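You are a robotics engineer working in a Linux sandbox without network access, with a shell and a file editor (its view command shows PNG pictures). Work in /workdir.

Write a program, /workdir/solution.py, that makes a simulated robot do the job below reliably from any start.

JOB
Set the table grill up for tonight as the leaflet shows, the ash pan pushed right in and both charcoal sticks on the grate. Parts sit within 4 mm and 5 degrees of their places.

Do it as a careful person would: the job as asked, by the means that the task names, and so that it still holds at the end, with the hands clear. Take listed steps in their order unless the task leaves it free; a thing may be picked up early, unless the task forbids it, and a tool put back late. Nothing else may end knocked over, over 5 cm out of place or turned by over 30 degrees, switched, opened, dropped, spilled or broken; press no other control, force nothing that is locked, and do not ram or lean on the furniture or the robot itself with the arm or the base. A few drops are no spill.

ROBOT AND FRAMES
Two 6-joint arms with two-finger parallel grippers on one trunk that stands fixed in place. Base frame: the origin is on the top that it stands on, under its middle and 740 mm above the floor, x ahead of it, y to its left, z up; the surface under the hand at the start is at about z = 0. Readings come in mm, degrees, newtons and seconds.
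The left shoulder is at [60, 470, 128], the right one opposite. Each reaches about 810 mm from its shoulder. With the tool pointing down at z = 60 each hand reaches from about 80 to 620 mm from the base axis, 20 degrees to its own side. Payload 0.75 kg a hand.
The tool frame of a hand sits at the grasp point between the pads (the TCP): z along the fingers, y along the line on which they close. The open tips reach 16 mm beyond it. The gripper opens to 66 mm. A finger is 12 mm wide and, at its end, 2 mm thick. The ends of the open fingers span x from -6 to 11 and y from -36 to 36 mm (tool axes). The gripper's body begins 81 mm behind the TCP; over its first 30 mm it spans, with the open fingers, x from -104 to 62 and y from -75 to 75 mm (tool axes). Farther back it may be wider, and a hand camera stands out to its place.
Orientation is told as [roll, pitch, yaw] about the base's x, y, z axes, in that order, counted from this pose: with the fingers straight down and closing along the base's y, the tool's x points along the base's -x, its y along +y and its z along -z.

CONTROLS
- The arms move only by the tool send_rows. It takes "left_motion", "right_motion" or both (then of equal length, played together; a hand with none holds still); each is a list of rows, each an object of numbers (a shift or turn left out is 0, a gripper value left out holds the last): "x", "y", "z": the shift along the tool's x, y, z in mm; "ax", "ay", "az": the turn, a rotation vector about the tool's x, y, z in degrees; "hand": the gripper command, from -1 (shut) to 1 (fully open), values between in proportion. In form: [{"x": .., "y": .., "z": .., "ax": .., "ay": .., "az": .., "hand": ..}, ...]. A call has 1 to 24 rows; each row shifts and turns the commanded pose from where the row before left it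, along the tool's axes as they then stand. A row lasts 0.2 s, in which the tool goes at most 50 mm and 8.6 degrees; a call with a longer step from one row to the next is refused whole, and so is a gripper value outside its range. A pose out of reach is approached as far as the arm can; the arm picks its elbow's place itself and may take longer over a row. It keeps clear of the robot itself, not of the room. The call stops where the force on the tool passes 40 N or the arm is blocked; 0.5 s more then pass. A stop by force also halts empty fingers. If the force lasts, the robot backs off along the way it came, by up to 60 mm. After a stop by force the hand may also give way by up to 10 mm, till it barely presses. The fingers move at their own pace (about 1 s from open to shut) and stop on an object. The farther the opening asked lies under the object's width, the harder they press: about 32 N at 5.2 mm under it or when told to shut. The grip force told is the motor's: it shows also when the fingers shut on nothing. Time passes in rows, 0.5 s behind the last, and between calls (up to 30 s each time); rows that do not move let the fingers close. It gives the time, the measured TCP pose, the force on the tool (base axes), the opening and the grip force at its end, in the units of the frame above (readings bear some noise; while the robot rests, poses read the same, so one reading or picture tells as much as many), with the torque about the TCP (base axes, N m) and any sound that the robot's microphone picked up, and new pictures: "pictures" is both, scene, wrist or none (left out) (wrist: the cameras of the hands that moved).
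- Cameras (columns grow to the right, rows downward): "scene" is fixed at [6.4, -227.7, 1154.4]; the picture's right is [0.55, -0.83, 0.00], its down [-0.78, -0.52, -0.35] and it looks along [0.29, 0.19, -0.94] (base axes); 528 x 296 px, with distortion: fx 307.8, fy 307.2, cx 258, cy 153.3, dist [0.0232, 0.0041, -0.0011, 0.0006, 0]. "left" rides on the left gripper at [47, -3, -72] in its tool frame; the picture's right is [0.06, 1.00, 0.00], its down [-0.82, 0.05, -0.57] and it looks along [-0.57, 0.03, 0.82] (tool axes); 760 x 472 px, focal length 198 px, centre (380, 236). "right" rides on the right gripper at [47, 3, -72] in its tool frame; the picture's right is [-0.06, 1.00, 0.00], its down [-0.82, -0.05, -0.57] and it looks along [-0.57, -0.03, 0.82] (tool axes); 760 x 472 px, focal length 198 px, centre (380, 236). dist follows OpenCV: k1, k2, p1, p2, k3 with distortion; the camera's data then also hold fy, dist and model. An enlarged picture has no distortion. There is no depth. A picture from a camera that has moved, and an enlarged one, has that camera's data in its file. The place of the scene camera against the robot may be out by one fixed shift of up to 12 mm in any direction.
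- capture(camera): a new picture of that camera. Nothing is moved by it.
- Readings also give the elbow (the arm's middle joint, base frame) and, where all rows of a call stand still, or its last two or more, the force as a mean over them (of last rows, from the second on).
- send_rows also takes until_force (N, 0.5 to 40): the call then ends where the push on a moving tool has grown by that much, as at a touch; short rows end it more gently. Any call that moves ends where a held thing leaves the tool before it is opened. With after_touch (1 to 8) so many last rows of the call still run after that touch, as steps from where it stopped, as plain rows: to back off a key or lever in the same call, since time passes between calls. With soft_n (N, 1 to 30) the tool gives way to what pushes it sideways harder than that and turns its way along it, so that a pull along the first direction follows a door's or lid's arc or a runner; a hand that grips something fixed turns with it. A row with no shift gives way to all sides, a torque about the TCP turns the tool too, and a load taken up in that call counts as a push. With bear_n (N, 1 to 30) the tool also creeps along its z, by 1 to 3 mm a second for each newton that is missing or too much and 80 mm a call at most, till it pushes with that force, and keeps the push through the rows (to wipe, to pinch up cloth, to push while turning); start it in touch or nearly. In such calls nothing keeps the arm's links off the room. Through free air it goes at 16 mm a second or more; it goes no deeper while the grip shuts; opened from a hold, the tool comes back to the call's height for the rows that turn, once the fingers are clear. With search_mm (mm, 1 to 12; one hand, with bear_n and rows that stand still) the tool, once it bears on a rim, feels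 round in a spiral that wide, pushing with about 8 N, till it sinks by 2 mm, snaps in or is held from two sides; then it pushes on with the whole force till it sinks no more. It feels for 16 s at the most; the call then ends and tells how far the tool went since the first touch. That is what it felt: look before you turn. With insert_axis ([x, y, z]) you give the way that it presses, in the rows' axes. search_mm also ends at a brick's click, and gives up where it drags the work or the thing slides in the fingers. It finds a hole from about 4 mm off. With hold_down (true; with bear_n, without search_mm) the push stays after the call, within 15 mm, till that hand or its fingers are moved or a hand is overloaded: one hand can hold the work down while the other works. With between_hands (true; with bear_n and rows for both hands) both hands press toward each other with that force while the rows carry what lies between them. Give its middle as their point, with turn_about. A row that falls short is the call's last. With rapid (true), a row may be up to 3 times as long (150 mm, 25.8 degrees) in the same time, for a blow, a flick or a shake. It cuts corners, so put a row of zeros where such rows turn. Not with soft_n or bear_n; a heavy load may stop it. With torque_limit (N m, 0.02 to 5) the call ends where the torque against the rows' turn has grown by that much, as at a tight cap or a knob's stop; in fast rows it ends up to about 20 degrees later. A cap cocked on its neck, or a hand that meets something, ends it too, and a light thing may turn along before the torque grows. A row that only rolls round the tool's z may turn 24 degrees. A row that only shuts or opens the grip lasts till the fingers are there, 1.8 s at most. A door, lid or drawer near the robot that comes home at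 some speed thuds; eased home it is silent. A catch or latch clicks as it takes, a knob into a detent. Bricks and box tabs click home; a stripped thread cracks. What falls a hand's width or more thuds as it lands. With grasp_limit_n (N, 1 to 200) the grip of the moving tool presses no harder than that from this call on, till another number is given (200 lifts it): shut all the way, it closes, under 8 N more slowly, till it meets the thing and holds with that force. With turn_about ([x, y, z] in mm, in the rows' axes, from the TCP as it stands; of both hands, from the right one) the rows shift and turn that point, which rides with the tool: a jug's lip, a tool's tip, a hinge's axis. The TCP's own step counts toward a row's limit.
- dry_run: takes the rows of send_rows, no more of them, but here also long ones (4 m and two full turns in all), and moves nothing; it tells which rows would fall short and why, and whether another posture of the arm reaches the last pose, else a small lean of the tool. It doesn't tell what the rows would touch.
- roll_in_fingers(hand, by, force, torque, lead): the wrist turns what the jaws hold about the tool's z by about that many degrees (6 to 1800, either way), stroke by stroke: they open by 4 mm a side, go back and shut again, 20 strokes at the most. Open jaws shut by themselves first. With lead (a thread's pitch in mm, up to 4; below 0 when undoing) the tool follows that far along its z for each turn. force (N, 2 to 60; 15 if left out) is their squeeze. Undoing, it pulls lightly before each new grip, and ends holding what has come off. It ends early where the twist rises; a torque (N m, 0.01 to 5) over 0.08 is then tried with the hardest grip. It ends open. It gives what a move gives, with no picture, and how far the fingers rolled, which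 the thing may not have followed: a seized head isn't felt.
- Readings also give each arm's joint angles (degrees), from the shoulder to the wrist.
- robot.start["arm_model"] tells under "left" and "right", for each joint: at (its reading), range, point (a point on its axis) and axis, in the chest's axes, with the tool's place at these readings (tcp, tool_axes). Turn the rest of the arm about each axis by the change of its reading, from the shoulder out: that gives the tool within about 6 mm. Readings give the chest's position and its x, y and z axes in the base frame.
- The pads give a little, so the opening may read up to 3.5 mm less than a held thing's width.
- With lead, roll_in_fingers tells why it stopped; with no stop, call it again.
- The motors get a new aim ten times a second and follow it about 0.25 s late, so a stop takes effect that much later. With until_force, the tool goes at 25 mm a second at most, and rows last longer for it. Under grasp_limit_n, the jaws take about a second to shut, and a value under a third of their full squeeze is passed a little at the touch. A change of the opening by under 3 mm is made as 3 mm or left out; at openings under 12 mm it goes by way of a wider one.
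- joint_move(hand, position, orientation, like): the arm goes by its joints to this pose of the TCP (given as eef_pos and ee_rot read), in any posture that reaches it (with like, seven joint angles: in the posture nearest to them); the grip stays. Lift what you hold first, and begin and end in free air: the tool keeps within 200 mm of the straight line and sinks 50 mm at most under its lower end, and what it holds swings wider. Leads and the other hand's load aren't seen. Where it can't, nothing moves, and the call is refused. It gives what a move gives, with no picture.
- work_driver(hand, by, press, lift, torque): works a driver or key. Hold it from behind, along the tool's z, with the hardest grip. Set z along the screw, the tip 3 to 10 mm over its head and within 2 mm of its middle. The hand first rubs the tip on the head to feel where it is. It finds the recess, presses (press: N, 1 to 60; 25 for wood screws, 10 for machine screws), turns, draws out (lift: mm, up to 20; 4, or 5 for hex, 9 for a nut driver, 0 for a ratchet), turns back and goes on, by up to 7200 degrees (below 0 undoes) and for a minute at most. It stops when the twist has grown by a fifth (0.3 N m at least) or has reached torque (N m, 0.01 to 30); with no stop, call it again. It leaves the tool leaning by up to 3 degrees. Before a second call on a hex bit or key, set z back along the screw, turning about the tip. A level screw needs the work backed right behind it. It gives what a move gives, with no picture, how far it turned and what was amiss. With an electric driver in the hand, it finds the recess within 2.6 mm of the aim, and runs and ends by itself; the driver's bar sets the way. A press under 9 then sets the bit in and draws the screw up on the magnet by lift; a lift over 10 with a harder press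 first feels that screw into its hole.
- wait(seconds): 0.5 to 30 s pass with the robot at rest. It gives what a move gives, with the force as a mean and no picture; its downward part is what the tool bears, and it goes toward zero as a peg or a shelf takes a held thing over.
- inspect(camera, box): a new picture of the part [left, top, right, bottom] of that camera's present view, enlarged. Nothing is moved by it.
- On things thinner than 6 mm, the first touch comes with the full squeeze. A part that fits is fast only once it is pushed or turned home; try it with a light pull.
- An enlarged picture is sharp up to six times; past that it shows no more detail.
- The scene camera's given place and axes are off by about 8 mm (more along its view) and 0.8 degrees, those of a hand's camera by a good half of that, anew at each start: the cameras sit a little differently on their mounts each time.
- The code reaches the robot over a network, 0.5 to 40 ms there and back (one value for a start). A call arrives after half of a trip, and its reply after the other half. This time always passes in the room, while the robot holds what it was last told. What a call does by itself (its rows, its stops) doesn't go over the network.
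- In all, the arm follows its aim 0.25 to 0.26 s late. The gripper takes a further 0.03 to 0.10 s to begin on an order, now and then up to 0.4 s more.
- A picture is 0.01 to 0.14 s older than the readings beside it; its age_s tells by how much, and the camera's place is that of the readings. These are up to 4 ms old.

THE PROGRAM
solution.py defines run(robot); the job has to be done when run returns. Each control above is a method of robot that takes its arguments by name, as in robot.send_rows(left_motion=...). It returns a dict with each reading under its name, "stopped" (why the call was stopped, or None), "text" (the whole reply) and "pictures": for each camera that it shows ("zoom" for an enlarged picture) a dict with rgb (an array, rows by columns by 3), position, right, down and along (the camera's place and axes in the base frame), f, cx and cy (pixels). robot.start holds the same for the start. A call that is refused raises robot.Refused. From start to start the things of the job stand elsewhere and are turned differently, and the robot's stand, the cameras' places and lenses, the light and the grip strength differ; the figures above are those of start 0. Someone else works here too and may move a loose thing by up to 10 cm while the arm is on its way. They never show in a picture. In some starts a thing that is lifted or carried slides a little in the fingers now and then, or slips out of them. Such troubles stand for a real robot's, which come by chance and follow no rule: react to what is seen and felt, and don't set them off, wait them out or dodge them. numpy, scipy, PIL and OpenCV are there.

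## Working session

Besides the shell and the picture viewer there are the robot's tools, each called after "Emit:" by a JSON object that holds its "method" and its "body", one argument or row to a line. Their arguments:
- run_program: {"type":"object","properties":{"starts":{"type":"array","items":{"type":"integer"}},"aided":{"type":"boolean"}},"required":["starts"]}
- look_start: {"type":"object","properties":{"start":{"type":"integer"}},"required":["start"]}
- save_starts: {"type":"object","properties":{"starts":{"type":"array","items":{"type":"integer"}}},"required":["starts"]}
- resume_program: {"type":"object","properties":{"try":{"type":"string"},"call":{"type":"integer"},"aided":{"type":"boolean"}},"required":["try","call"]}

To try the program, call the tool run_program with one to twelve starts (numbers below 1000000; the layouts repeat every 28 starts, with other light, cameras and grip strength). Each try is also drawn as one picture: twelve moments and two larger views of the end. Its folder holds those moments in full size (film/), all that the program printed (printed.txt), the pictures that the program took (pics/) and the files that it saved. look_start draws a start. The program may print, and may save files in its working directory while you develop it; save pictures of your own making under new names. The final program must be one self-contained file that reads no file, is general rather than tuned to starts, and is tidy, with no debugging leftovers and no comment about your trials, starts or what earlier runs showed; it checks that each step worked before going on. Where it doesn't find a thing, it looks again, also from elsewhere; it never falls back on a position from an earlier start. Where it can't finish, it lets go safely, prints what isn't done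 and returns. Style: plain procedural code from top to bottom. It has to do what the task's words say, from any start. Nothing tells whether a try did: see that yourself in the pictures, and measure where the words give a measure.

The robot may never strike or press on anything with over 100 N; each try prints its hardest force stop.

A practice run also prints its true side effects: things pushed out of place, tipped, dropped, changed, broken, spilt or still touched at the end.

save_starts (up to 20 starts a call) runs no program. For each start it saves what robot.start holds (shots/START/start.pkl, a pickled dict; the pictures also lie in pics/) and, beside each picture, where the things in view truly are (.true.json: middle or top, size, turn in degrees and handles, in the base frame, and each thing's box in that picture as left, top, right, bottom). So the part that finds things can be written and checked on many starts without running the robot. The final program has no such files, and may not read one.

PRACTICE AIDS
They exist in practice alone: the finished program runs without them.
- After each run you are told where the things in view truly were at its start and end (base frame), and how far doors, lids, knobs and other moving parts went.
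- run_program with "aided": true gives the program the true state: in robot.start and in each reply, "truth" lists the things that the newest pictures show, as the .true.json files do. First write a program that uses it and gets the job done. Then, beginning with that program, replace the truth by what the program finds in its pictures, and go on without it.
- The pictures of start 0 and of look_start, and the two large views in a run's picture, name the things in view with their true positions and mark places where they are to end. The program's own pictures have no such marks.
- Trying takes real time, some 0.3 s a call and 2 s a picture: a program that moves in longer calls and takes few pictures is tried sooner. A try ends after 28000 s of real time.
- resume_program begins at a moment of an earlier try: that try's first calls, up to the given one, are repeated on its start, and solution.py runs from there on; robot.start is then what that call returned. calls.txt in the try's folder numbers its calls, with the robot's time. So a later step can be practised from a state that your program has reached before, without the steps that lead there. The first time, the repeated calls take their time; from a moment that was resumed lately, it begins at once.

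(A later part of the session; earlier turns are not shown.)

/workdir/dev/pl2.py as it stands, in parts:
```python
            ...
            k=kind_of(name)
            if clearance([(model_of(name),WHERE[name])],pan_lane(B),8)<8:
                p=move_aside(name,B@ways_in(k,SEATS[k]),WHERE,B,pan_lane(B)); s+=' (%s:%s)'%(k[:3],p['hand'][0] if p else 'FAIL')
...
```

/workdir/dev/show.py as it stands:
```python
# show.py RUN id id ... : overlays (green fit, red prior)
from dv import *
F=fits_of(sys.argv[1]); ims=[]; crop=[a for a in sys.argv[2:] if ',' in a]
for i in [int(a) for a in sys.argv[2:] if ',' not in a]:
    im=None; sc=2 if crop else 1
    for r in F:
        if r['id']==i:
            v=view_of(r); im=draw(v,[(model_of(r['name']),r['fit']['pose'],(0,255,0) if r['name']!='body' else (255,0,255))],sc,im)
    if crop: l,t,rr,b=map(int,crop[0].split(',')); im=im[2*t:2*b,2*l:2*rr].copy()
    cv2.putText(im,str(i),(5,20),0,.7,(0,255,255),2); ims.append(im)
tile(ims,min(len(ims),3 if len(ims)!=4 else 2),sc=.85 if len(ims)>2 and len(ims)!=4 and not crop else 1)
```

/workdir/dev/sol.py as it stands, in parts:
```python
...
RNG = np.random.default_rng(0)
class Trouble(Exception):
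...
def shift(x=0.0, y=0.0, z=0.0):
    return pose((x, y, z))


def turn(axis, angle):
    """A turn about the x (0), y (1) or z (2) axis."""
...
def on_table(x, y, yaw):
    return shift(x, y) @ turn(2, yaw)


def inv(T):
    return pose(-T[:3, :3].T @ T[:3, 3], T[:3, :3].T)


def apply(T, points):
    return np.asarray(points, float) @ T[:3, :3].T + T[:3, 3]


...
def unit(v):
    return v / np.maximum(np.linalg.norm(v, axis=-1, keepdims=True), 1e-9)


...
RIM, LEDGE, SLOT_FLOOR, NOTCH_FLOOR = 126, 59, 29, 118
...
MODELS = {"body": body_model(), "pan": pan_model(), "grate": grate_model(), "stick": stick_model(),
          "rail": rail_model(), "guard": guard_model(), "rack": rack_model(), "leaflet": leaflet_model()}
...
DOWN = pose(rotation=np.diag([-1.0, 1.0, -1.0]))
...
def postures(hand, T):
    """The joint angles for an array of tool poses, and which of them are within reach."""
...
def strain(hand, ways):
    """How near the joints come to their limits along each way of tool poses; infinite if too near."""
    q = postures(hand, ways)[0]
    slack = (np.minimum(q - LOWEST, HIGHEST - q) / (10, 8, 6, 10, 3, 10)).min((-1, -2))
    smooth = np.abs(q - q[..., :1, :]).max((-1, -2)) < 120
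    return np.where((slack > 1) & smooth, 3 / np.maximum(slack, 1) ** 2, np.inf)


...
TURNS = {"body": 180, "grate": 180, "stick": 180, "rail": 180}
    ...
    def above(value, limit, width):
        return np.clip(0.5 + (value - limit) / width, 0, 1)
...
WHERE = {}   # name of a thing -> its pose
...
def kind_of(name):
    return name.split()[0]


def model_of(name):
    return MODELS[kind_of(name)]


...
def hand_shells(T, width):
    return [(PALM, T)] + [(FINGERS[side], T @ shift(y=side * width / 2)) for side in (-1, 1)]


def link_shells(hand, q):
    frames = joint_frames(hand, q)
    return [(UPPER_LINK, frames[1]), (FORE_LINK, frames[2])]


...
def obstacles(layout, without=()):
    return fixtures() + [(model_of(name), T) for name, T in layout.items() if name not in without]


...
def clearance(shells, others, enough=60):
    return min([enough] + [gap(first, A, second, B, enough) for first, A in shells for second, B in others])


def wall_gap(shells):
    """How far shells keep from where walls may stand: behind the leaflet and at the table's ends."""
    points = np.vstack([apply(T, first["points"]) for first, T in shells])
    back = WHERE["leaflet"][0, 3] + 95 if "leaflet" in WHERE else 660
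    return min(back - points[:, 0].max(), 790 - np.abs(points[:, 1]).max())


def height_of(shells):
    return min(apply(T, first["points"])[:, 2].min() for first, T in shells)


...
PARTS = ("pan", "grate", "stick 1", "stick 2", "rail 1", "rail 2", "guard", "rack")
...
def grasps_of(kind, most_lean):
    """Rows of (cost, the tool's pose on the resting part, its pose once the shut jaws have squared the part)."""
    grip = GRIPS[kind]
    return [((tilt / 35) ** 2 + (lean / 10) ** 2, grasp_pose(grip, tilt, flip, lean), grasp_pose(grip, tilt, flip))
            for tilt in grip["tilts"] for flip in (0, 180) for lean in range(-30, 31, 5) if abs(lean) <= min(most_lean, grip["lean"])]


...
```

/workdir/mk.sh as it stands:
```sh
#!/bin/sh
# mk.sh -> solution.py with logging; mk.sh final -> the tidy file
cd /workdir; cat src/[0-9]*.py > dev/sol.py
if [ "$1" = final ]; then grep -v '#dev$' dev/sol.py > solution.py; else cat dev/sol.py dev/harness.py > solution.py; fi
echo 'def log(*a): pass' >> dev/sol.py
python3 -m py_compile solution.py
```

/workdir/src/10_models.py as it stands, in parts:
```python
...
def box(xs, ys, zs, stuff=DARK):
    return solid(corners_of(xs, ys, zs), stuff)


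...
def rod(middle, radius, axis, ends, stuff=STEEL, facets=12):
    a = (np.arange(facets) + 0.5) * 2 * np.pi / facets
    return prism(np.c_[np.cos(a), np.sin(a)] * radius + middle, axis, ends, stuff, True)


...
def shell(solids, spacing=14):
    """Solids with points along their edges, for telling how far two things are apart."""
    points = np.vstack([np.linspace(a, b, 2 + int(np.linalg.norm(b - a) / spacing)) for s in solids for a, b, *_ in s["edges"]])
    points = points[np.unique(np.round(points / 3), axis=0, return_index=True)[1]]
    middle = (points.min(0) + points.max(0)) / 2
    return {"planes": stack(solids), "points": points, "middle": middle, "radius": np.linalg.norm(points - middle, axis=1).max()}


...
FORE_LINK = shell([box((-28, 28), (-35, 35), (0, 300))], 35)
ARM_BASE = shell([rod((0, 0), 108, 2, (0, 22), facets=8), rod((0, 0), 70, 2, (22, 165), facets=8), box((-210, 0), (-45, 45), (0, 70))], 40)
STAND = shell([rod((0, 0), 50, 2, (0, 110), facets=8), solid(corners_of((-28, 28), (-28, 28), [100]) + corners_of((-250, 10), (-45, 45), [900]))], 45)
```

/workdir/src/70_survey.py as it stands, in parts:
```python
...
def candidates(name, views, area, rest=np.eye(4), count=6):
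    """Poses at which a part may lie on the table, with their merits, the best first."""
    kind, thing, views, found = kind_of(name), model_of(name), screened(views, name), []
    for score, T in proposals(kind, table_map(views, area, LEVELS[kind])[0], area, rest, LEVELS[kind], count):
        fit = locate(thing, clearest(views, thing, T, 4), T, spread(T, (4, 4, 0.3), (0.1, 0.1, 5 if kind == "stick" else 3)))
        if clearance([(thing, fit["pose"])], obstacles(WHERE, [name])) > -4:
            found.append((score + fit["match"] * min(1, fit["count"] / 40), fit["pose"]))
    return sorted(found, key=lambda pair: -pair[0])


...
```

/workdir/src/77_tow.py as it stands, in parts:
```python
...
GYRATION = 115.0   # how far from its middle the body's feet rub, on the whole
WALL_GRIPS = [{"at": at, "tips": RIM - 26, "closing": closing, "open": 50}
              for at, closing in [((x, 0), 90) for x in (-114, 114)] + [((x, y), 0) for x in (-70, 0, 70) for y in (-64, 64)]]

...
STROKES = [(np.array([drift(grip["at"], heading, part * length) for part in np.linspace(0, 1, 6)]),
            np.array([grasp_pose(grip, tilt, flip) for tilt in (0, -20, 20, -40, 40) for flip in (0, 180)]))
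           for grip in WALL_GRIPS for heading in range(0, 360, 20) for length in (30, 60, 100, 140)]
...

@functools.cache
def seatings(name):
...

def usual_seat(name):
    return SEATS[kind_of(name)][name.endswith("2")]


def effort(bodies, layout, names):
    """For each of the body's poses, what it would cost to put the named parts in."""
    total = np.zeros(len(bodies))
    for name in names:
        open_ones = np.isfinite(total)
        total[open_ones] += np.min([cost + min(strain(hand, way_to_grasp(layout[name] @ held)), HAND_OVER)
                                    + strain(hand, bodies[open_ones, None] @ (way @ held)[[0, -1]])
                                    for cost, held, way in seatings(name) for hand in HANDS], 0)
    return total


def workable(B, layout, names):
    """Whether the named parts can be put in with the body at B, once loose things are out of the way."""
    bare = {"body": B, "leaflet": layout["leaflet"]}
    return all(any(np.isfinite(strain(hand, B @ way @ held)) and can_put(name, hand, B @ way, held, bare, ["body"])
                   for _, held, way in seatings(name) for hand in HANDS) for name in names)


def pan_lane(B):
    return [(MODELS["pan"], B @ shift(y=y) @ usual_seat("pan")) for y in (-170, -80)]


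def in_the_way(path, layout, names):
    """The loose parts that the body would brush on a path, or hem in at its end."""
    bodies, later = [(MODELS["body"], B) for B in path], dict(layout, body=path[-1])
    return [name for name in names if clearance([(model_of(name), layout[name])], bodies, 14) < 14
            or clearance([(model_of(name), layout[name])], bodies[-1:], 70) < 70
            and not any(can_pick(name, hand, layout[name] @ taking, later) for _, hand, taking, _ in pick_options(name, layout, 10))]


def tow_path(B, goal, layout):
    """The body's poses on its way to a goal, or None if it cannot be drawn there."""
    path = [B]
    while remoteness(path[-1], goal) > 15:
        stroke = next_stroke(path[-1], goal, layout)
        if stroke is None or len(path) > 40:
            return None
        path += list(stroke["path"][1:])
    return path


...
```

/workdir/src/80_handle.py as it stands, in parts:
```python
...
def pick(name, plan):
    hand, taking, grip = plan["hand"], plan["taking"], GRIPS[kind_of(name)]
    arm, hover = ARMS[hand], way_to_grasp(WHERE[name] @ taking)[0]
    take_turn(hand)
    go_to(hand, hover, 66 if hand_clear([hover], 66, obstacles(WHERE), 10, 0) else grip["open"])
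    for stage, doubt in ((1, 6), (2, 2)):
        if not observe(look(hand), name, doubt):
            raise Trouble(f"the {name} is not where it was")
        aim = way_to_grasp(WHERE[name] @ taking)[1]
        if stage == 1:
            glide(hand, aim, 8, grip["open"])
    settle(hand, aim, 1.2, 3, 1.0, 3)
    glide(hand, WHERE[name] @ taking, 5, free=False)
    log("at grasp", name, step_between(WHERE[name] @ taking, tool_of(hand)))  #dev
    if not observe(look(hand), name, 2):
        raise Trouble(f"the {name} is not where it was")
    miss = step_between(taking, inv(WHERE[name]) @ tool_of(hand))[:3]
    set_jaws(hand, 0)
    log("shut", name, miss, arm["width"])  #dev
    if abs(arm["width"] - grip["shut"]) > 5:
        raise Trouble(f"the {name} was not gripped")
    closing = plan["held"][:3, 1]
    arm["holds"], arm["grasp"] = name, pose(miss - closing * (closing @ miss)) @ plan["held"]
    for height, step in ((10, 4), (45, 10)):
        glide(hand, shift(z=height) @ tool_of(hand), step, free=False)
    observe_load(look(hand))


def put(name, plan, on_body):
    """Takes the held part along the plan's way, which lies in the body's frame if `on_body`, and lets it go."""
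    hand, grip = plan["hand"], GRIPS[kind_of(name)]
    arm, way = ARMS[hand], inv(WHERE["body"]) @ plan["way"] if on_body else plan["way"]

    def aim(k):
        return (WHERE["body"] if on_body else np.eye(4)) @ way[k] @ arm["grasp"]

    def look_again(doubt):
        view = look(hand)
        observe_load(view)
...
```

```bash
cd /workdir && python3 - <<'E'
s=open('src/10_models.py').read()
a=s.index('ARM_BASE ='); b=s.index('STAND =')
s=s[:a]+'''ARM_BASE = shell([rod((0, 0), 128, 2, (0, 70)), rod((0, 0), 105, 2, (70, 120)), rod((0, 0), 70, 2, (120, 170)),
                  box((-210, 0), (-45, 45), (0, 70))], 40)
'''+s[b:]
open('src/10_models.py','w').write(s)
s=open('src/70_survey.py').read()
s=s.replace('''clearance([(thing, fit["pose"])], obstacles(WHERE, [name])) > -4''','''clearance([(thing, fit["pose"])], [(model_of(other), place) for other, place in WHERE.items() if other != name]) > -4''')
open('src/70_survey.py','w').write(s)
E
./mk.sh; cd dev; python3 pl2.py 2 4 5 12 19 20 21 23 24 26 27
```

```text
2 (556,-102,29) tow3 (330,-20,29) 2s <rai:r> pan:r gra:l sti:r sti:r rai:r rai:r gua:r rac:l 2s
4 (578,-90,152) tow3 (360,-50,-149) 1s pan:Rl gra:l sti:r sti:r rai:r rai:r gua:r rac:l 2s
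5 (297,-35,-28) (sti:r) pan:Rr gra:l sti:r sti:r rai:r rai:r gua:Rl rac:l 1s
12 (243,-79,127) pan:Rl gra:Lr sti:r sti:r rai:r rai:r gua:r rac:l 1s
19 (389,-56,-21) (sti:r) pan:Rr gra:LLr sti:r sti:r rai:r rai:r gua:Rl rac:Lr 1s
20 (320,-54,-6) pan:R5r gra:l sti:r sti:r rai:r rai:r gua:Rr rac:Ll 1s
21 (490,-132,-168) tow1 (420,-140,-165) 1s pan:Rl gra:LLLLFAIL sti:r sti:r rai:r rai:r gua:r rac:Lr 3s
23 (220,-21,23) (sti:r) pan:FAIL gra:l sti:r sti:r rai:R15r rai:r gua:R5r rac:l 1s
24 (222,-29,98) tow2 (210,-20,119) 1s pan:Rl gra:l sti:r sti:r rai:r rai:r gua:r rac:l 2s
26 (374,-89,-28) (sti:r) pan:Rr gra:Lr sti:r sti:r rai:r rai:R20r gua:Rl rac:Lr 1s
27 (395,-59,-4) pan:Rr gra:Lr sti:r sti:r rai:r rai:r gua:r rac:l 1s
```

```bash
cd /workdir && cat > src/75_plan.py <<'E'
# ---------------------------------------------------------------- planning how to move a part

PAD = shift(2, 0, 10)   # the middle of the pads' working ends, in the tool frame


def new_grip(at, tips, closing, tilts, lean, jaws, cost=0):
    """A way to hold a thing: where the pads go, how low their tips reach, the direction in which they close, how the
    tool may tilt about that direction and lean across it, and the openings for coming, holding and leaving."""
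    return dict(zip(("open", "shut", "free"), jaws), at=at, tips=tips, closing=closing, tilts=tilts, lean=lean, cost=cost)


GRIPS = {
    "pan": [new_grip((0, -64), 8, 90, range(-65, 26, 10), 10, (34, 14, 26))]
    + [new_grip((x, 0), 7, 90, (-30, -15, 0, 15, 30), 0, (24, 1, 16), 2) for x in (-49, 49)],
    "grate": [new_grip((0, 0), 18, 90, range(-40, 41, 10), 20, (30, 8, 22))],
    "stick": [new_grip((0, 0), 9, 90, range(-40, 41, 10), 20, (54, 36, 44))],
    "rail": [new_grip((0, 0), 2, 0, range(-45, 46, 15), 30, (26, 14, 20))],
    "guard": [new_grip((0, 28.6), 36, 0, range(-45, 46, 15), 30, (30, 3, 16))],
    "rack": [new_grip((0, -6), 10, 90, range(-30, 31, 10), 0, (32, 27, 32))],
}
SEATS = {   # where each kind of part belongs, in the body's frame
    "pan": [shift(0, -29.5, SLOT_FLOOR)], "grate": [shift(z=LEDGE)], "stick": [shift(x, 0, LEDGE + 7.4) for x in (-56, 56)],
    "rail": [shift(0, y, NOTCH_FLOOR) for y in (37, -37)], "guard": [shift(0, 43.4, RIM)], "rack": [shift(z=116.5)],
}
WAYS_IN = {   # the shifts from its seat through which a part is brought in
    "pan": [(0, -142, 3.5), (0, -124, 3.5), (0, -60, 3.5)], "grate": [(0, 0, 90), (0, 0, 72), (0, 0, 8)],
    "stick": [(0, 0, 78), (0, 0, 12)], "rail": [(0, 0, 32), (0, 0, 11)], "guard": [(0, 0, 42), (0, 0, 23)], "rack": [(0, 0, 45), (0, 0, 19)],
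}
WAY_DOWN = np.array([shift(z=z) for z in (55, 8, 0)])
HAND_OVER = 3.0   # what it costs to set a part down and take it again


def grasp_pose(grip, tilt, flip, lean=0):
    """The tool's pose in the frame of the thing that it takes."""
    t, a = np.radians([abs(tilt), abs(lean)])
    dip = (6 * np.cos(t) + 5 * np.sin(t)) * np.cos(a)
    height = max(grip["tips"] + dip, 0.5 + dip + (grip["open"] / 2 + 2) * np.sin(a))
    return shift(*grip["at"], height) @ turn(2, grip["closing"]) @ turn(0, lean) @ turn(1, tilt) @ turn(2, flip) @ DOWN @ inv(PAD)


@functools.cache
def grasps_of(kind, most_lean):
    """Each grasp has the tool's pose on the resting part ("taking") and once the jaws have squared the part ("held")."""
    return [dict(grip, hand=hand, cost=grip["cost"] + (tilt / 35) ** 2 + (lean / 10) ** 2,
                 taking=grasp_pose(grip, tilt, flip, lean), held=grasp_pose(grip, tilt, flip))
            for hand in HANDS for grip in GRIPS[kind] for tilt in grip["tilts"] for flip in (0, 180)
            for lean in range(-30, 31, 5) if abs(lean) <= min(most_lean, grip["lean"])]


def twins(kind, T):
    """The poses in which a part looks and fits the same."""
    return [T @ turn(2, angle) for angle in range(0, 360, TURNS.get(kind, 360))]


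def ways_in(kind, seats):
    """The poses, in the body's frame, through which a part may get to one of the seats."""
    return np.array([[shift(*step) @ twin for step in WAYS_IN[kind]] + [twin] for seat in seats for twin in twins(kind, seat)])


def way_to_grasp(T, back=60):
    """The tool's poses on its way to a grasp at T: it comes from above and along its fingers."""
    away = unit((0, 0, 1) - T[..., :3, 2])
    way = np.repeat(T[..., None, :, :], 3, -3)
    way[..., :3, 3] += np.array([back, back / 2, 0])[:, None] * away[..., None, :]
    return way


def hand_clear(tools, width, others, fingers, palm):
    return all(clearance(shells[:1], others, palm) >= palm and clearance(shells[1:], others, fingers) >= fingers
               and height_of(shells[:1]) > palm for T in tools[::-1] for shells in [hand_shells(T, width)])


def arm_clear(hand, tools, others):
    for q, reached, T in zip(*postures(hand, tools), tools):
        shells, links = hand_shells(T, 66), link_shells(hand, q)
        if not reached or clearance(links[1:], others, 12) < 12 or clearance(shells, links[:1], 8) < 8 or wall_gap(shells + links) < 0:
            return False
    return True


def can_pick(name, grasp, T, layout):
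    others, tools = obstacles(layout, [name]), way_to_grasp(T @ grasp["taking"])
    return hand_clear(tools, grasp["open"], others, 2.5, 8) and arm_clear(grasp["hand"], tools, others)


def can_put(name, grasp, way, layout, touching):
    """Whether a held part can go along a way, coming near only the things in `touching`, and the hand can leave it there."""
    others, tools = obstacles(layout, [name]), np.vstack([way @ grasp["held"], way_to_grasp(way[-1] @ grasp["held"], 30)[:2]])
    part = [(model_of(name), T) for T in way]
    return (hand_clear(tools, grasp["free"], others, 0.5, 6) and arm_clear(grasp["hand"], tools, others)
            and clearance(part, obstacles(layout, [name] + touching), 6) >= 6 and wall_gap(part) > 15)


def pick_options(name, T, most_lean):
    """The grasps within reach for a part at T, the cheapest first."""
    options = [dict(grasp, cost=grasp["cost"] + strain(grasp["hand"], way_to_grasp(T @ grasp["taking"])))
               for grasp in grasps_of(kind_of(name), most_lean)]
    return sorted((grasp for grasp in options if np.isfinite(grasp["cost"])), key=lambda grasp: grasp["cost"])


def direct_move(name, ways, layout, touching):
    """The best grasp, with its way, that takes a part along one of the ways in one go; or None."""
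    plans = [dict(grasp, cost=grasp["cost"] + extra, way=way) for grasp in pick_options(name, layout[name], 10)
             for way, extra in zip(ways, strain(grasp["hand"], ways @ grasp["held"])) if np.isfinite(extra)]
    return next((plan for plan in sorted(plans, key=lambda plan: plan["cost"])
                 if can_pick(name, plan, layout[name], layout) and can_put(name, plan, plan["way"], layout, touching)), None)


def move_aside(name, ways, layout, body, keep_out):
    """A grasp and a way that set a part down on a free spot, if possible one from which it can go along one of the
    ways once the body stands at `body`; or None."""
    later = {"body": body, "leaflet": layout["leaflet"]}
    firsts = []
    for grasp in pick_options(name, layout[name], 30):
        known = any(grasp["hand"] == other["hand"] and np.allclose(grasp["held"], other["held"]) for other in firsts)
        if not known and can_pick(name, grasp, layout[name], layout):
            firsts.append(grasp)
    seconds = [grasp for grasp in grasps_of(kind_of(name), 0) if any(
        can_put(name, grasp, way, later, ["body"]) for way in ways[np.isfinite(strain(grasp["hand"], ways @ grasp["held"]))])]
    if not firsts:
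        return None
    spots = np.array([on_table(*row) for row in RNG.uniform((40, -600, -180), (600, 500, 180), (9000, 3))])
    spots = spots[is_free(model_of(name), spots, obstacles(layout, [name]) + keep_out, 18)]
    there = np.array([grasp["cost"] + strain(grasp["hand"], spots[:, None] @ (WAY_DOWN @ grasp["held"])) for grasp in firsts])
    onward = np.array([grasp["cost"] + strain(grasp["hand"], way_to_grasp(spots @ grasp["held"])) for grasp in seconds]
                      + [12 + np.linalg.norm(spots[:, :2, 3] - body[:2, 3], axis=1) / 50])
    costs = there.min(0) + onward.min(0) + np.linalg.norm(spots[:, :3, 3] - layout[name][:3, 3], axis=1) / 400
    for k in np.argsort(costs)[:np.isfinite(costs).sum()]:
        way = spots[k] @ WAY_DOWN
        if wall_gap([(model_of(name), spots[k])]) > 50 and (onward[:, k].min() >= 12 or any(
                can_pick(name, grasp, spots[k], {**layout, **later}) for grasp, cost in zip(seconds, onward[:, k]) if cost < 12)):
            for n in np.argsort(there[:, k])[:np.isfinite(there[:, k]).sum()]:
                if can_put(name, firsts[n], way, layout, []):
                    return dict(firsts[n], way=way)
    return None


def is_free(thing, spots, others, margin):
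    """On which of many spots a thing keeps a margin from all others, as seen from above."""
    low, cell = np.array([-400, -1000]), 4
    plan = np.full((500, 350), 255, np.uint8)
    for other, T in others:
        points = apply(T, other["points"])
        cv2.fillConvexPoly(plan, cv2.convexHull(((points[points[:, 2] < 200, :2] - low) / cell).astype(np.int32)), 0)
    room = cv2.distanceTransform(plan, cv2.DIST_L2, 3) * cell
    outline = np.unique(np.round(thing["points"][:, :2] / 10), axis=0) * 10
    cells = ((outline @ spots[:, :2, :2].transpose(0, 2, 1) + spots[:, None, :2, 3] - low) / cell).astype(int)
    return room[cells[..., 1], cells[..., 0]].min(1) > margin
E
python3 - <<'E'
s=open('/workdir/src/77_tow.py').read()
s=s.replace('''WALL_GRIPS = [{"at": at, "tips": RIM - 26, "closing": closing, "open": 50}
''','''WALL_GRIPS = [new_grip(at, RIM - 26, closing, (0, -20, 20, -40, 40), 0, (50, 22, 50))
''').replace("for tilt in (0, -20, 20, -40, 40) for flip",'for tilt in grip["tilts"] for flip')
a=s.index('@functools.cache'); b=s.index('def tow_path')
s=s[:a]+'''def usual_seat(name):
    return SEATS[kind_of(name)][name.endswith("2")]


@functools.cache
def seatings(name):
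    """The grasps, with ways in the body's frame, by which a part gets to its seat past the parts before it."""
    kind, before = kind_of(name), PARTS[:PARTS.index(name)]
    others = [(MODELS["body"], np.eye(4))] + [(model_of(other), usual_seat(other)) for other in before]
    return [dict(grasp, way=way) for grasp in grasps_of(kind, 0) for way in ways_in(kind, [usual_seat(name)])
            if hand_clear(way @ grasp["held"], grasp["free"], others, 0.5, 6)]


def effort(bodies, layout, names):
    """For each of the body's poses, what it would cost to put the named parts in."""
    total = np.zeros(len(bodies))
    for name in names:
        open_ones = np.isfinite(total)
        total[open_ones] += np.min([plan["cost"] + min(strain(plan["hand"], way_to_grasp(layout[name] @ plan["held"])), HAND_OVER)
                                    + strain(plan["hand"], bodies[open_ones, None] @ (plan["way"] @ plan["held"])[[0, -1]])
                                    for plan in seatings(name)], 0)
    return total


def workable(B, layout, names):
    """Whether the named parts can be put in with the body at B, once loose things are out of the way."""
    bare = {"body": B, "leaflet": layout["leaflet"]}
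    return all(any(np.isfinite(strain(plan["hand"], B @ plan["way"] @ plan["held"])) and can_put(name, plan, B @ plan["way"], bare, ["body"])
                   for plan in seatings(name)) for name in names)


def pan_lane(B):
    return [(MODELS["pan"], B @ shift(0, y, 3.5) @ usual_seat("pan")) for y in (-165, -80)]


def in_the_way(path, layout, names):
    """The loose parts that the body would brush on a path, or hem in at its end."""
    bodies, later = [(MODELS["body"], B) for B in path], dict(layout, body=path[-1])
    return [name for name in names for part in [[(model_of(name), layout[name])]]
            if clearance(part, bodies, 14) < 14 or clearance(part, bodies[-1:], 70) < 70
            and not any(can_pick(name, grasp, layout[name], later) for grasp in pick_options(name, layout[name], 10))]


'''+s[b:]
open('/workdir/src/77_tow.py','w').write(s)
s=open('/workdir/src/80_handle.py').read()
s=s.replace('''hand, taking, grip = plan["hand"], plan["taking"], GRIPS[kind_of(name)]''','''hand, taking = plan["hand"], plan["taking"]''').replace('''hand, grip = plan["hand"], GRIPS[kind_of(name)]''','''hand = plan["hand"]''').replace('grip["','plan["')
open('/workdir/src/80_handle.py','w').write(s)
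E
sed -i 's/pan_lane(B),8)<8/pan_lane(B),7)<7/' dev/pl2.py; ./mk.sh && cd dev && (python3 pl2.py $(seq 0 13) > /tmp/a.txt 2>&1 &  python3 pl2.py $(seq 14 27) > /tmp/b.txt 2>&1; wait); cat /tmp/a.txt /tmp/b.txt
```

```text
0 (182,87,-92) tow1 (210,-20,-59) 6s <sti:r> <rai:r> pan:Rr gra:l sti:r sti:r rai:r rai:r gua:r rac:l 7s
1 (241,20,122) pan:Rl gra:l sti:r sti:r rai:l rai:r gua:r rac:l 1s
2 (556,-102,29) tow3 (330,-20,29) 1s <rai:r> pan:r gra:l sti:r sti:r rai:r rai:r gua:r rac:l 2s
3 (499,115,177) tow2 (360,10,180) 2s <rai:l> <gua:r> pan:Rl gra:l sti:r sti:r rai:l rai:r gua:r rac:l 3s
4 (578,-90,152) tow3 (360,-50,-149) 1s pan:Rl gra:l sti:r sti:r rai:r rai:r gua:r rac:l 2s
5 (297,-35,-28) (sti:r) pan:Rr gra:l sti:r sti:r rai:r rai:r gua:Rl rac:l 1s
6 (213,34,155) pan:R5l gra:l sti:r sti:r rai:r rai:r gua:r rac:l 1s
7 (391,-74,-11) pan:Rr gra:Lr sti:r sti:r rai:r rai:r gua:Rr rac:Lr 1s
8 (409,6,117) tow2 (300,-20,135) 1s <rai:r> pan:Rl gra:l sti:r sti:r rai:r rai:r gua:r rac:l 2s
9 (514,-64,25) tow2 (360,-50,0) 1s pan:Rr gra:l sti:r sti:r rai:r rai:r gua:r rac:l 2s
10 (344,89,-86) pan:Rl gra:l sti:l sti:r rai:r rai:r gua:r rac:l 1s
11 (389,-17,179) pan:Rl gra:l sti:r sti:r rai:r rai:r gua:r rac:l 0s
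12 (243,-79,127) pan:Rl gra:Lr sti:r sti:r rai:r rai:r gua:r rac:l 1s
13 (408,32,-1) (sti:r) pan:r gra:l sti:r sti:Rl rai:r rai:L15l gua:R15l rac:l 1s
14 (385,172,-91) pan:l gra:l sti:l sti:Rl rai:l rai:L20l gua:l rac:l 1s
15 (267,97,-5) (sti:r) pan:r gra:l sti:r sti:r rai:r rai:R15l gua:Rl rac:l 1s
16 (470,16,173) tow1 (390,10,-165) 1s <sti:r> pan:Rl gra:l sti:r sti:Rl rai:R25r rai:r gua:r rac:l 3s
17 (603,203,-154) tow2 (480,220,-165) 1s <rai:l> pan:l gra:l sti:l sti:Rl rai:l rai:l gua:R15l rac:l 2s
18 (429,213,146) pan:l gra:l sti:l sti:Rl rai:l rai:Rl gua:R25l rac:l 1s
19 (389,-56,-21) (sti:r) pan:Rr gra:Lr sti:r sti:r rai:r rai:r gua:R5l rac:Lr 1s
20 (320,-54,-6) pan:R5r gra:l sti:r sti:r rai:r rai:r gua:R5r rac:Ll 1s
21 (490,-132,-168) tow1 (420,-140,-165) 1s pan:Rl gra:Lr sti:r sti:r rai:r rai:r gua:r rac:Lr 2s
22 (475,102,83) tow3 (330,-20,29) 1s <rai:r> <rai:r> <gua:r> pan:r gra:l sti:r sti:r rai:r rai:r gua:r rac:l 2s
23 (220,-21,23) (sti:r) pan:Rr gra:l sti:r sti:r rai:R15r rai:r gua:R5r rac:l 1s
24 (222,-29,98) tow2 (210,-20,119) 1s pan:Rl gra:l sti:r sti:r rai:r rai:r gua:r rac:l 1s
25 (438,214,-170) pan:Rl gra:l sti:l sti:Rl rai:l rai:l gua:Rl rac:l 1s
26 (374,-89,-28) (sti:r) pan:Rr gra:Lr sti:r sti:r rai:r rai:R20r gua:Rl rac:Lr 2s
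27 (395,-59,-4) pan:Rr gra:Lr sti:r sti:r rai:r rai:r gua:r rac:l 1s
```

Emit:
{"method": "run_program", "body": {
  "starts": [48],
  "aided": true
}}

```text
start 48: the program crashed; ended at 619 s after 323 calls; force stops 0; side effects: none; picture: runs/020_start48/film.png
truly, at the start (base frame, mm): table grill body middle [320.0, -54.0, 73.0], turned -6.0 degrees; ash pan middle [222.0, -344.0, 17.0], turned -87.0 degrees; fire grate middle [438.0, 233.0, 20.0], turned -97.0 degrees; charcoal stick middle [97.0, -119.0, 16.0], turned -78.0 degrees; steel rail middle [447.0, -319.0, 7.0], turned 92.0 degrees; charcoal stick middle [263.0, -513.0, 16.0], turned 145.0 degrees; steel rail middle [383.0, -369.0, 7.0], turned -78.0 degrees; wind guard middle [580.0, -235.0, 30.0], turned -100.0 degrees; grill rack middle [225.0, 243.0, 12.0], turned 53.0 degrees; leaflet middle [629.0, 330.0, 133.0], turned -90.0 degrees
truly, at the end (base frame, mm): table grill body middle [320.0, -54.0, 73.0], turned -6.0 degrees; ash pan middle [320.0, -87.0, 45.0], turned -6.0 degrees; fire grate middle [319.0, -55.0, 78.0], turned 174.0 degrees; charcoal stick middle [375.0, -60.0, 82.0], turned 174.0 degrees; steel rail middle [325.0, -18.0, 124.0], turned -6.0 degrees; charcoal stick middle [341.0, -515.0, 16.0], turned 46.0 degrees; steel rail middle [318.0, -91.0, 124.0], turned -6.0 degrees; wind guard middle [324.0, -11.0, 155.0], turned -6.0 degrees; grill rack middle [144.0, 244.0, 12.0], turned 47.0 degrees; leaflet middle [629.0, 330.0, 133.0], turned -90.0 degrees
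Traceback (most recent call last):
  File "solution.py", line 1511, in run
    try: _run(robot)
         ~~~~^^^^^^^
  File "solution.py", line 1480, in run
    mount(name)
    ~~~~~^^^^^^
  File "solution.py", line 1469, in mount
    pick(name, plan)
    ~~~~^^^^^^^^^^^^
  File "solution.py", line 1397, in pick
    raise Trouble(f"the {name} is not where it was")
<run_path>.Trouble: the rack is not where it was
```

```bash
cd /workdir && cut -c1-150 runs/020_start48/log.txt | sed 's/  */ /g'
```

```text
44 t126 plan pan right False [ 0.1 -0.3 -1. ]
46 t161 observe pan #1 0.82/221 [-0.4 1. 1.3 0.2 0.1 -0.3]
48 t163 observe pan #2 0.78/149 [-0.5 -0.1 0.1 -0.1 -0.1 -0.6]
49 t165 at grasp pan [0.7 1.5 2. 0.3 0.2 0.5]
50 t166 observe pan #3 0.79/150 [ 0.4 5.9 -0.7 0.2 0. -1. ]
51 t167 shut pan [-0.8 -5.1 2.5] 14.1
54 t170 load pan #4 0.76/73 [ 0. 0.3 -0.3 -0.6 0.8 -0.3]
57 t179 load pan #5 0.71/74 [ 0. -1. -4.4 -3.5 -0.4 0.1]
57 t179 miss pan 0
59 t183 down pan [ 0.7 -0. -0. 0.2 -0.1 0.1] [-0.9 0.3 12.5]
63 t188 observe pan #6 0.81/120 [ 0. 0.9 -0.2 0. -0.2 -0.1]
63 t188 left pan 0
63 t188 plan pan right True [ 0. 0.3 -1. ]
65 t191 observe pan #7 0.81/232 [ 0.4 0.2 -0.2 -0. -0. 0.2]
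67 t194 observe pan #8 0.82/159 [-0.1 -0.5 0.9 -0.1 -0.1 0.2]
68 t196 at grasp pan [ 0.9 -0.5 1.2 -0.2 -0.1 -0.1]
69 t196 observe pan #9 0.82/134 [-0.2 -0.3 0.7 -0.1 -0.1 0.1]
70 t198 shut pan [ 0.5 -0.7 0.3] 13.3
73 t201 load pan #10 0.82/75 [ 0.4 0.2 0.9 0. -1. -0.2]
75 t207 load pan #11 0.80/75 [-0.1 -0.6 0.5 0.1 0.4 -0.1]
75 t207 observe body #11 0.70/83 [ 1.6 -1.2 0.3 -0. -0.2 -0. ]
75 t207 miss pan [ 2.4 141.6 -1.2 0.1 -0.8 -0.1]
77 t209 load pan #12 0.80/75 [-0.1 -0.3 0.2 -0.1 0.1 0. ]
77 t209 observe body #12 0.67/70 [ 0.3 -0.1 0.3 0. -0.1 -0. ]
77 t209 miss pan [ 1.5 125.7 -2.2 0.1 0. -0.1]
85 t216 settled pan [-1. -1.2 -1.6 -0.4 0.5 -0. ]
87 t223 down pan [ 2.1 -0.1 -0.2 0.1 -0. -0. ] [-7.4 -9.6 3.9]
88 t224 load pan #13 0.64/45 [ 0.2 -0.1 0.9 0.5 -0.2 -0.1]
88 t224 observe body #13 0.79/52 [-1.2 1.6 0.2 0.1 0.1 0.1]
88 t224 miss pan [-3.2 1.5 -0.5 -0.4 0.3 0.1]
92 t229 observe body #14 0.91/171 [-0.1 -0. -0.1 -0. 0.1 -0.1]
92 t229 observe pan #14 0.83/91 [ 0. 0.5 -1. -0.3 -0. -0.4]
92 t229 left pan [-3.2 0.8 0.3 -0.2 0.4 0.4]
92 t229 plan grate left True [-0. -0.3 -0.9]
95 t239 observe grate #15 0.84/615 [-0.1 -0.4 -0.4 0.6 0.4 -0. ]
97 t242 observe grate #16 0.83/558 [ 0.1 0.2 -0.1 -0. 0.1 -0.1]
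98 t244 at grasp grate [ 0.2 0.7 1.5 0.2 0.2 -0.2]
99 t245 observe grate #17 0.79/442 [ 0.2 -0.3 -0.3 -0.2 -0. 0. ]
100 t246 shut grate [1.4 0. 0.5] 7.8
103 t249 load grate #18 0.79/432 [-0.5 -0.2 0.5 -1.2 0.2 0. ]
106 t260 load grate #19 0.73/435 [-0. 0.1 -0.1 0.3 0.1 -0. ]
106 t260 observe body #19 0.83/122 [-2.1 0.6 -0.2 -0.2 0.1 -0.1]
106 t260 miss grate [ -1.8 -0.6 -78.4 -1.9 -0.5 0.3]
108 t262 load grate #20 0.75/425 [ 0. 0.2 -2.9 0.4 -0.1 0.1]
108 t262 observe body #20 0.91/166 [ 0. -0.4 -0.1 -0.1 0.2 0. ]
108 t262 miss grate [ -0.7 -2.8 -61.8 -1.3 -0.2 -0.1]
116 t269 settled grate [ 0.1 1. -2.6 0.4 -0. -0.2]
118 t272 down grate [-0.1 -0.8 -0.2 -0.3 -0. -0. ] [ 4.3 -7.8 9.7]
119 t273 load grate #21 0.72/182 [-0.1 -0.3 0. -0.2 0.3 0. ]
119 t273 observe body #21 0.96/89 [-0.5 -0.6 -0.6 -0. 0.2 -0. ]
119 t273 miss grate [-0.3 0.8 -0.4 0.4 -0.1 -0. ]
123 t278 observe body #22 0.92/193 [ 0.1 0.5 0.4 -0. -0.2 0.1]
123 t278 observe grate #22 0.81/440 [ 0.2 0.6 2.5 0.1 -0.1 -0.3]
123 t278 left grate [-0.6 -0.2 -0.4 0.2 -0.3 0.2]
123 t278 plan stick 1 right True [ 0. 0. -1.]
128 t296 observe stick 1 #23 0.82/170 [ 0.3 -1.4 -0.3 0.1 -0. 0.2]
130 t298 observe stick 1 #24 0.77/170 [-0.3 0.1 0.3 0.1 -0. 0. ]
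131 t300 at grasp stick 1 [-0.7 0.3 0.1 0.2 0. -0.3]
132 t301 observe stick 1 #25 0.87/170 [ 0.2 0.1 0.1 0. -0. -0. ]
133 t302 shut stick 1 [ 0.3 0.5 -0.5] 34.8
136 t306 load stick 1 #26 0.80/163 [-0.2 -0.2 0. 0.1 0.2 -0.1]
139 t315 load stick 1 #27 0.68/163 [-0. -0.2 0.1 -0.1 -0.1 -0.1]
139 t315 observe body #27 0.90/184 [ 1.9 -0.3 0.2 0.5 -0.2 0.1]
139 t315 miss stick 1 [ 1. -1.4 -76.8 0.7 -0.1 -0.1]
141 t319 load stick 1 #28 0.73/163 [ 0.1 0. 0.4 -0.1 -0.2 0.1]
141 t319 observe body #28 0.71/80 [ 0.3 -0. -0.2 -0.1 -0.2 -0. ]
141 t319 miss stick 1 [ 1.1 -0.2 -8.3 0.2 -0.4 -0. ]
144 t321 settled stick 1 [ 0.4 0.2 -0.4 0.1 -0.1 0.1]
145 t323 down stick 1 [ 0.8 -0.1 1.4 0.1 -0.3 -0.1] [3.9 4.2 9.3]
146 t324 load stick 1 #29 0.77/163 [-0.1 -0.1 0.2 -0.3 0.1 -0.1]
146 t324 observe body #29 0.69/72 [ 0. -1. 0.1 0. -0. 0.4]
146 t324 miss stick 1 [-0.9 -0.5 -1.5 0.1 0.1 0.6]
150 t329 observe body #30 0.87/150 [-0.2 0.8 -0.1 -0. 0. -0.4]
150 t329 observe stick 1 #30 0.64/170 [-3.5 -0.7 -0.6 0.1 -0.1 0.2]
150 t329 left stick 1 [ 0.9 1.8 -1.3 0.2 0.5 0.1]
150 t329 plan stick 2 right False [ 0. 0.2 -1. ]
153 t339 observe stick 2 #31 0.78/170 [-1. -0.6 0.2 -0.1 0.1 -0.5]
155 t342 observe stick 2 #32 0.75/170 [ 0.2 0.3 0.3 -0.1 0.1 0. ]
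156 t344 at grasp stick 2 [ 1.2 0.6 1.2 -0.1 0. -0.2]
157 t344 observe stick 2 #33 0.79/170 [-0.2 -0.1 0.3 -0.1 0.1 0. ]
158 t346 shut stick 2 [-0.3 -1.1 0.7] 34.8
161 t349 load stick 2 #34 0.70/158 [ 0.1 -0.9 0.2 -0.5 0.1 -0.1]
163 t355 load stick 2 #35 0.88/158 [ 0. -0.1 0.1 -0. -0.1 -0. ]
163 t355 miss stick 2 0
165 t359 down stick 2 [ 0.3 -0.8 0.3 -0.1 -0.2 -0. ] [ 1.6 0.1 13.3]
169 t364 observe stick 2 #36 0.91/170 [-0.1 0. -0.5 -0.1 0. 0.1]
169 t364 left stick 2 0
169 t364 plan stick 2 right False [ 0. 0. -1.]
171 t367 observe stick 2 #37 0.92/170 [ 0.2 -0.2 0.2 -0.1 0. -0. ]
173 t369 observe stick 2 #38 0.80/170 [-0. -0.1 0.3 -0.1 0. -0.1]
176 t373 at grasp stick 2 [-0.5 0.8 -0. -0. -0.1 0.1]
177 t373 observe stick 2 #39 0.80/170 [0. 0. 0.4 0. 0.1 0.1]
178 t375 shut stick 2 [ 0.5 0.9 -0.7] 34.8
181 t378 load stick 2 #40 0.76/178 [ 1. -0.2 -1.4 0.6 -3.4 -0.2]
183 t382 load stick 2 #41 0.75/178 [ 0.1 0. -0. 0. -0.5 0. ]
183 t382 miss stick 2 0
185 t386 down stick 2 [ 0.9 0.3 0.5 0.1 -0. 0.1] [ 1.3 1.1 11.5]
189 t391 observe stick 2 #42 0.82/170 [ 0.3 0.2 -0.2 -0.2 0.1 0. ]
189 t391 left stick 2 0
189 t391 plan stick 2 right False [ 0. 0. -1.]
191 t394 observe stick 2 #43 0.93/170 [ 0. -0.5 0. -0.1 -0. -0. ]
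193 t396 observe stick 2 #44 0.86/170 [-0.1 0.2 0.1 -0.1 -0. 0. ]
195 t399 at grasp stick 2 [ 0.8 -0.6 0.6 -0.1 -0.2 -0.2]
196 t400 observe stick 2 #45 0.87/170 [-0.1 -0.2 0.4 -0. 0. -0. ]
197 t401 shut stick 2 [-0.7 -0.7 -0.3] 34.8
200 t405 load stick 2 #46 0.75/163 [ 0.2 -0.5 0.7 0.2 -0. 0. ]
202 t409 load stick 2 #47 0.71/163 [-0. 0. 0. 0. 0.2 0. ]
202 t409 miss stick 2 0
204 t412 down stick 2 [ 1.6 0.2 0.3 -0. -0.4 0.1] [ 0.2 0. 18.7]
208 t417 observe stick 2 #48 0.79/170 [ 0. -0.1 -0.1 -0.1 0. 0. ]
208 t417 left stick 2 0
208 t417 plan stick 2 right False [ 0. 0. -1.]
210 t420 observe stick 2 #49 0.81/170 [ 0.1 0. -0.3 -0. -0. 0.1]
212 t422 observe stick 2 #50 0.79/170 [ 0. -0.1 0.3 -0.1 0. -0. ]
213 t424 at grasp stick 2 [ 1.1 0.3 0.6 0.4 -0.1 -0.2]
214 t425 observe stick 2 #51 0.81/170 [ 0.1 0.1 0.3 -0. 0.1 -0. ]
215 t426 shut stick 2 [-0.3 -0.9 -0. ] 34.8
218 t430 load stick 2 #52 0.73/163 [ 0. -0.5 1.3 0. 0.4 0. ]
220 t434 load stick 2 #53 0.76/163 [ 0. -0. 0.1 -0. -0.2 -0. ]
220 t434 miss stick 2 0
222 t438 down stick 2 [0.4 0.9 0.4 0.2 0.2 0.1] [-1.5 0.7 18.4]
226 t443 observe stick 2 #54 0.85/170 [-0.1 0.1 -0.3 -0.3 -0. -0. ]
226 t443 left stick 2 0
226 t443 plan rail 1 right True [ 0. 0. -1.]
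228 t450 observe rail 1 #55 0.92/105 [-1.9 -1.5 0.4 0. 0.1 -0.2]
230 t452 observe rail 1 #56 0.94/100 [ 0.3 -0.3 0.1 0. 0. -0. ]
231 t454 at grasp rail 1 [ 0.3 0.1 0.6 -0. 0.1 -0. ]
232 t455 observe rail 1 #57 0.95/97 [-0.2 -0. 0.2 0. 0.1 -0. ]
233 t456 shut rail 1 [ 0.4 -0.2 -0.2] 13.3
236 t459 load rail 1 #58 0.86/97 [-0. -0.2 -0.3 0. 0.3 -0. ]
239 t468 load rail 1 #59 0.90/97 [ 0.2 -0.2 -1.1 0. 0.7 -0.1]
239 t468 observe body #59 0.94/92 [ 1.3 0.8 0.1 0.1 0. -0.1]
239 t468 miss rail 1 [ 0.4 0.7 -29. 0.2 0.2 -0.2]
241 t470 load rail 1 #60 0.92/97 [ 0.3 0. -0.3 -0. 0.3 0. ]
241 t470 observe body #60 0.92/90 [-0.3 0.2 -0.2 0. 0.1 0. ]
241 t470 miss rail 1 [-0.3 0.9 -8.8 0. 0.2 -0.1]
242 t471 settled rail 1 [-0.1 -0.2 -1.3 -0. 0.5 0.1]
243 t473 down rail 1 [ 0.9 0. -0.4 0.2 -0.2 0. ] [0.9 2.2 4.7]
244 t473 load rail 1 #61 0.90/97 [ 0.2 0. -0. -0. 0.4 -0.1]
244 t473 observe body #61 0.90/92 [ 0.2 -0.2 0.2 -0.1 -0. 0. ]
244 t473 miss rail 1 [-0.7 -0.2 0.9 -0.3 0.6 0.1]
248 t478 observe body #62 0.84/153 [-0.7 -0.3 -0.2 -0.1 0.1 0.1]
248 t478 observe rail 1 #62 0.94/101 [ 0. 0. -0.2 0. 0.1 0.1]
248 t478 left rail 1 [-1.1 -0. 1.1 -0.4 0.7 0.1]
248 t478 plan rail 2 right True [ 0. 0. -1.]
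250 t485 observe rail 2 #63 0.94/104 [-0.6 -1.6 0.4 -0. 0.1 -0.1]
252 t487 observe rail 2 #64 0.92/100 [-0.1 -0.3 0.5 0. 0.1 -0.1]
253 t489 at grasp rail 2 [ 0.7 -0.2 -0. 0.2 -0.3 -0. ]
254 t490 observe rail 2 #65 0.94/96 [ 0.3 -0.1 -0.2 -0. -0. 0. ]
255 t491 shut rail 2 [-0.5 -0.4 -0.1] 13.3
258 t494 load rail 2 #66 0.87/96 [-0.2 -0.2 -0.5 0.1 0.6 0.3]
262 t509 load rail 2 #67 0.91/96 [-0.2 -0. 0.9 0.1 -0.4 0.1]
262 t509 observe body #67 0.92/105 [-1.2 -1. -0.2 -0.1 0. -0.1]
262 t509 miss rail 2 [ -2.8 -0.3 -32.2 -0.2 0.4 -0.2]
264 t511 load rail 2 #68 0.93/96 [-0. 0. 0.5 0.1 -0.2 -0. ]
264 t511 observe body #68 0.88/101 [ 0.1 0.6 0.2 0.1 -0. 0. ]
264 t511 miss rail 2 [-1.7 0.9 -8.3 0.1 0.1 0.2]
270 t516 settled rail 2 [ 0.1 -0.3 -0.8 -0.1 0.1 -0. ]
271 t518 down rail 2 [ 1.2 0.1 3.7 0.5 0. -0.1] [ 6.2 11.2 10.9]
272 t518 load rail 2 #69 0.93/96 [-0.2 -0. 0.1 -0.1 1.9 -0.2]
272 t518 observe body #69 0.85/104 [ 0.2 -0.2 -0.1 0. -0. 0. ]
272 t518 miss rail 2 [-0.8 -0.7 -3.9 -0.4 -1.9 0.3]
276 t523 observe body #70 0.91/142 [-0.1 -0.4 -0. -0.1 0. 0. ]
276 t523 observe rail 2 #70 0.92/101 [ 2.2 -1.4 -2.6 0. -0.4 0. ]
276 t523 left rail 2 [-3.3 -0.1 -1.4 -0.6 -1.3 0.2]
276 t523 plan guard right False [-0.3 0.1 -1. ]
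279 t532 observe guard #71 0.89/239 [-2.3 -0.2 0.3 0.1 0. 0.1]
281 t535 observe guard #72 0.90/205 [ 0.5 -0.3 0. -0. 0. -0.1]
282 t536 at grasp guard [ 0.7 1.2 -0.5 -0.1 -0.2 0.1]
283 t537 observe guard #73 0.87/203 [0.4 0.2 0.6 0.1 0.1 0. ]
284 t538 shut guard [-1.5 0.2 -1.7] 3.0
287 t542 load guard #74 0.84/141 [-0.8 -0.2 0.8 -0.2 1. -0. ]
290 t553 load guard #75 0.92/143 [ 0.6 0. -0.3 0.4 -0.9 -0.1]
290 t553 miss guard 0
292 t557 down guard [ 0.5 1.7 1.9 0.3 -0.2 -0.1] [-0.7 -0.8 9. ]
296 t562 observe guard #76 0.90/199 [ 0.1 0.3 -0.4 0.1 -0. 0.1]
296 t562 left guard 0
296 t562 plan guard right True [ 0.5 0. -0.9]
298 t567 observe guard #77 0.83/336 [ 0.5 -0.6 0.5 -0.3 -0.1 0.1]
300 t569 observe guard #78 0.88/293 [ 0.1 -0.1 0.1 -0. 0.1 -0. ]
301 t571 at grasp guard [ 1.2 0.3 1.1 -0. -0.2 -0.1]
302 t572 observe guard #79 0.91/226 [-0.2 0.2 0.2 0.2 0.1 -0. ]
303 t573 shut guard [ 0.3 -1.1 0.3] 2.6
306 t576 load guard #80 0.90/189 [-0.3 -0.1 0.6 0.2 -0.1 -0. ]
310 t592 load guard #81 0.90/190 [-0.1 0. -0.1 0.1 0. 0. ]
310 t592 observe body #81 0.91/156 [ 0.6 -0. -0.8 0.1 -0.1 -0. ]
310 t592 miss guard [ 0.1 -0.2 -40.8 0.3 -0.3 0.1]
312 t595 load guard #82 0.91/189 [-0. -0. 0. -0. -0. -0.]
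312 t595 observe body #82 0.90/139 [ 0. 0.1 0. -0. -0. 0. ]
312 t595 miss guard [ -0.4 -0.4 -17.3 0.7 -0.4 0.2]
314 t596 settled guard [-0.1 0.5 0. 0.2 -0.1 -0.1]
315 t599 down guard [-0.5 0.1 1. 0.5 -0.1 0. ] [ 5.5 21.1 4.7]
316 t600 load guard #83 0.92/184 [ 0. -0.4 0.2 -0.6 0.1 -0.1]
316 t600 observe body #83 0.94/90 [-0.2 -0.3 0.3 -0.1 0. -0.1]
316 t600 miss guard [ 0.3 -0.1 -0.7 -0. 0. 0.1]
320 t605 observe body #84 0.94/114 [ 0. 0.2 -0.4 0. 0. 0. ]
320 t605 observe guard #84 0.93/279 [ 0.3 -0.1 -0.4 -0.1 0.1 0.1]
320 t605 left guard [ 0.3 0. -0.8 0.1 -0.1 -0. ]
320 t605 plan rack left False [ 0. 0. -1.]
324 t619 observe rack #85 0.27/542 [ 1.4 23.3 0.8 -0. -0. -2.9]
324 t619 cpu 75.658236101
```

View /workdir/runs/020_start48/film.png

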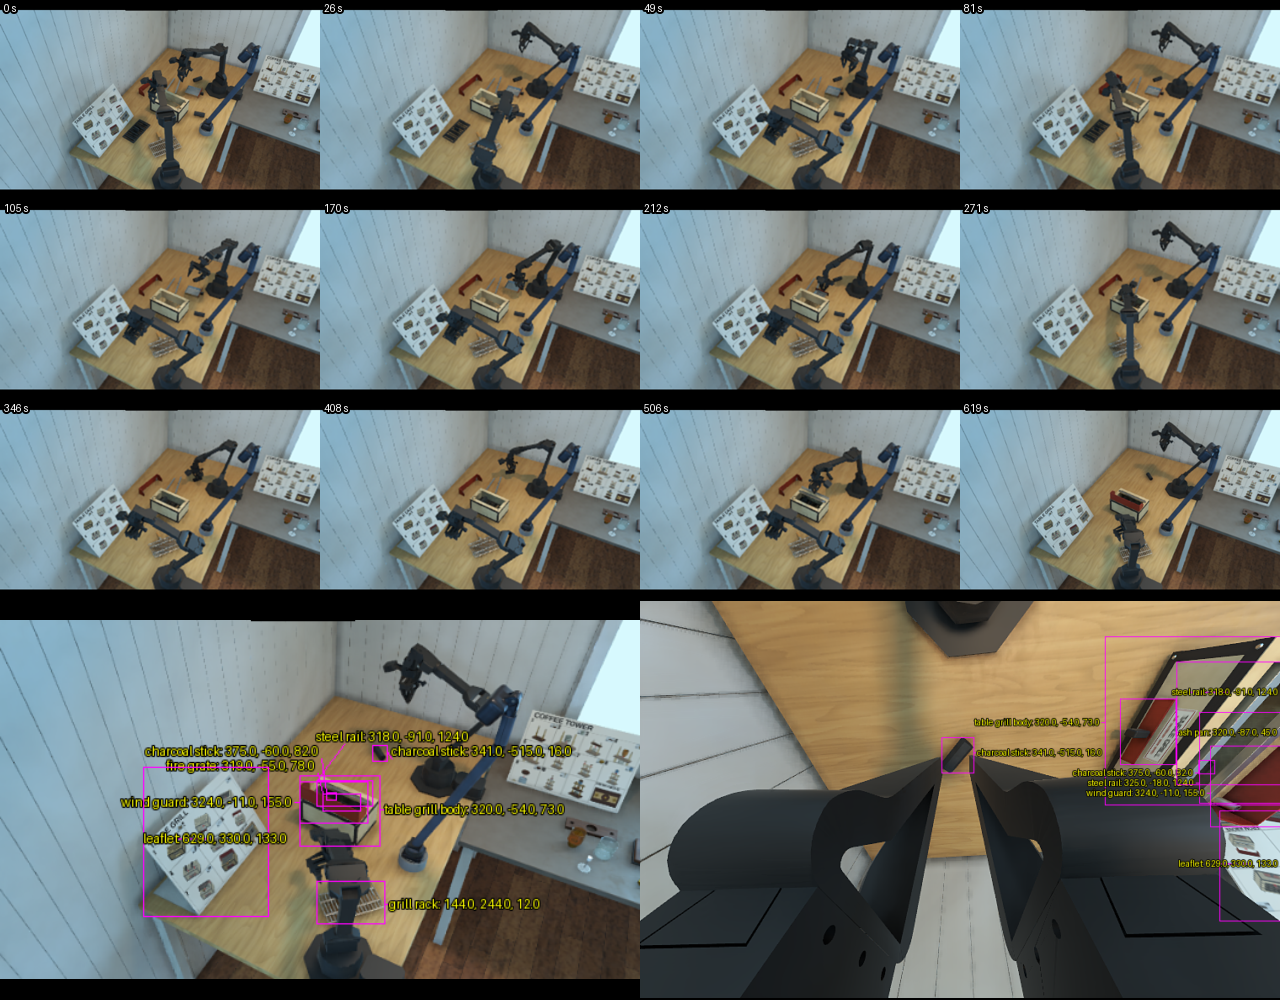

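```bash
cd /workdir/dev && python3 show.py 020 68 69 70 12 13 29 220,60,540,330
```

```text
(no output)
```

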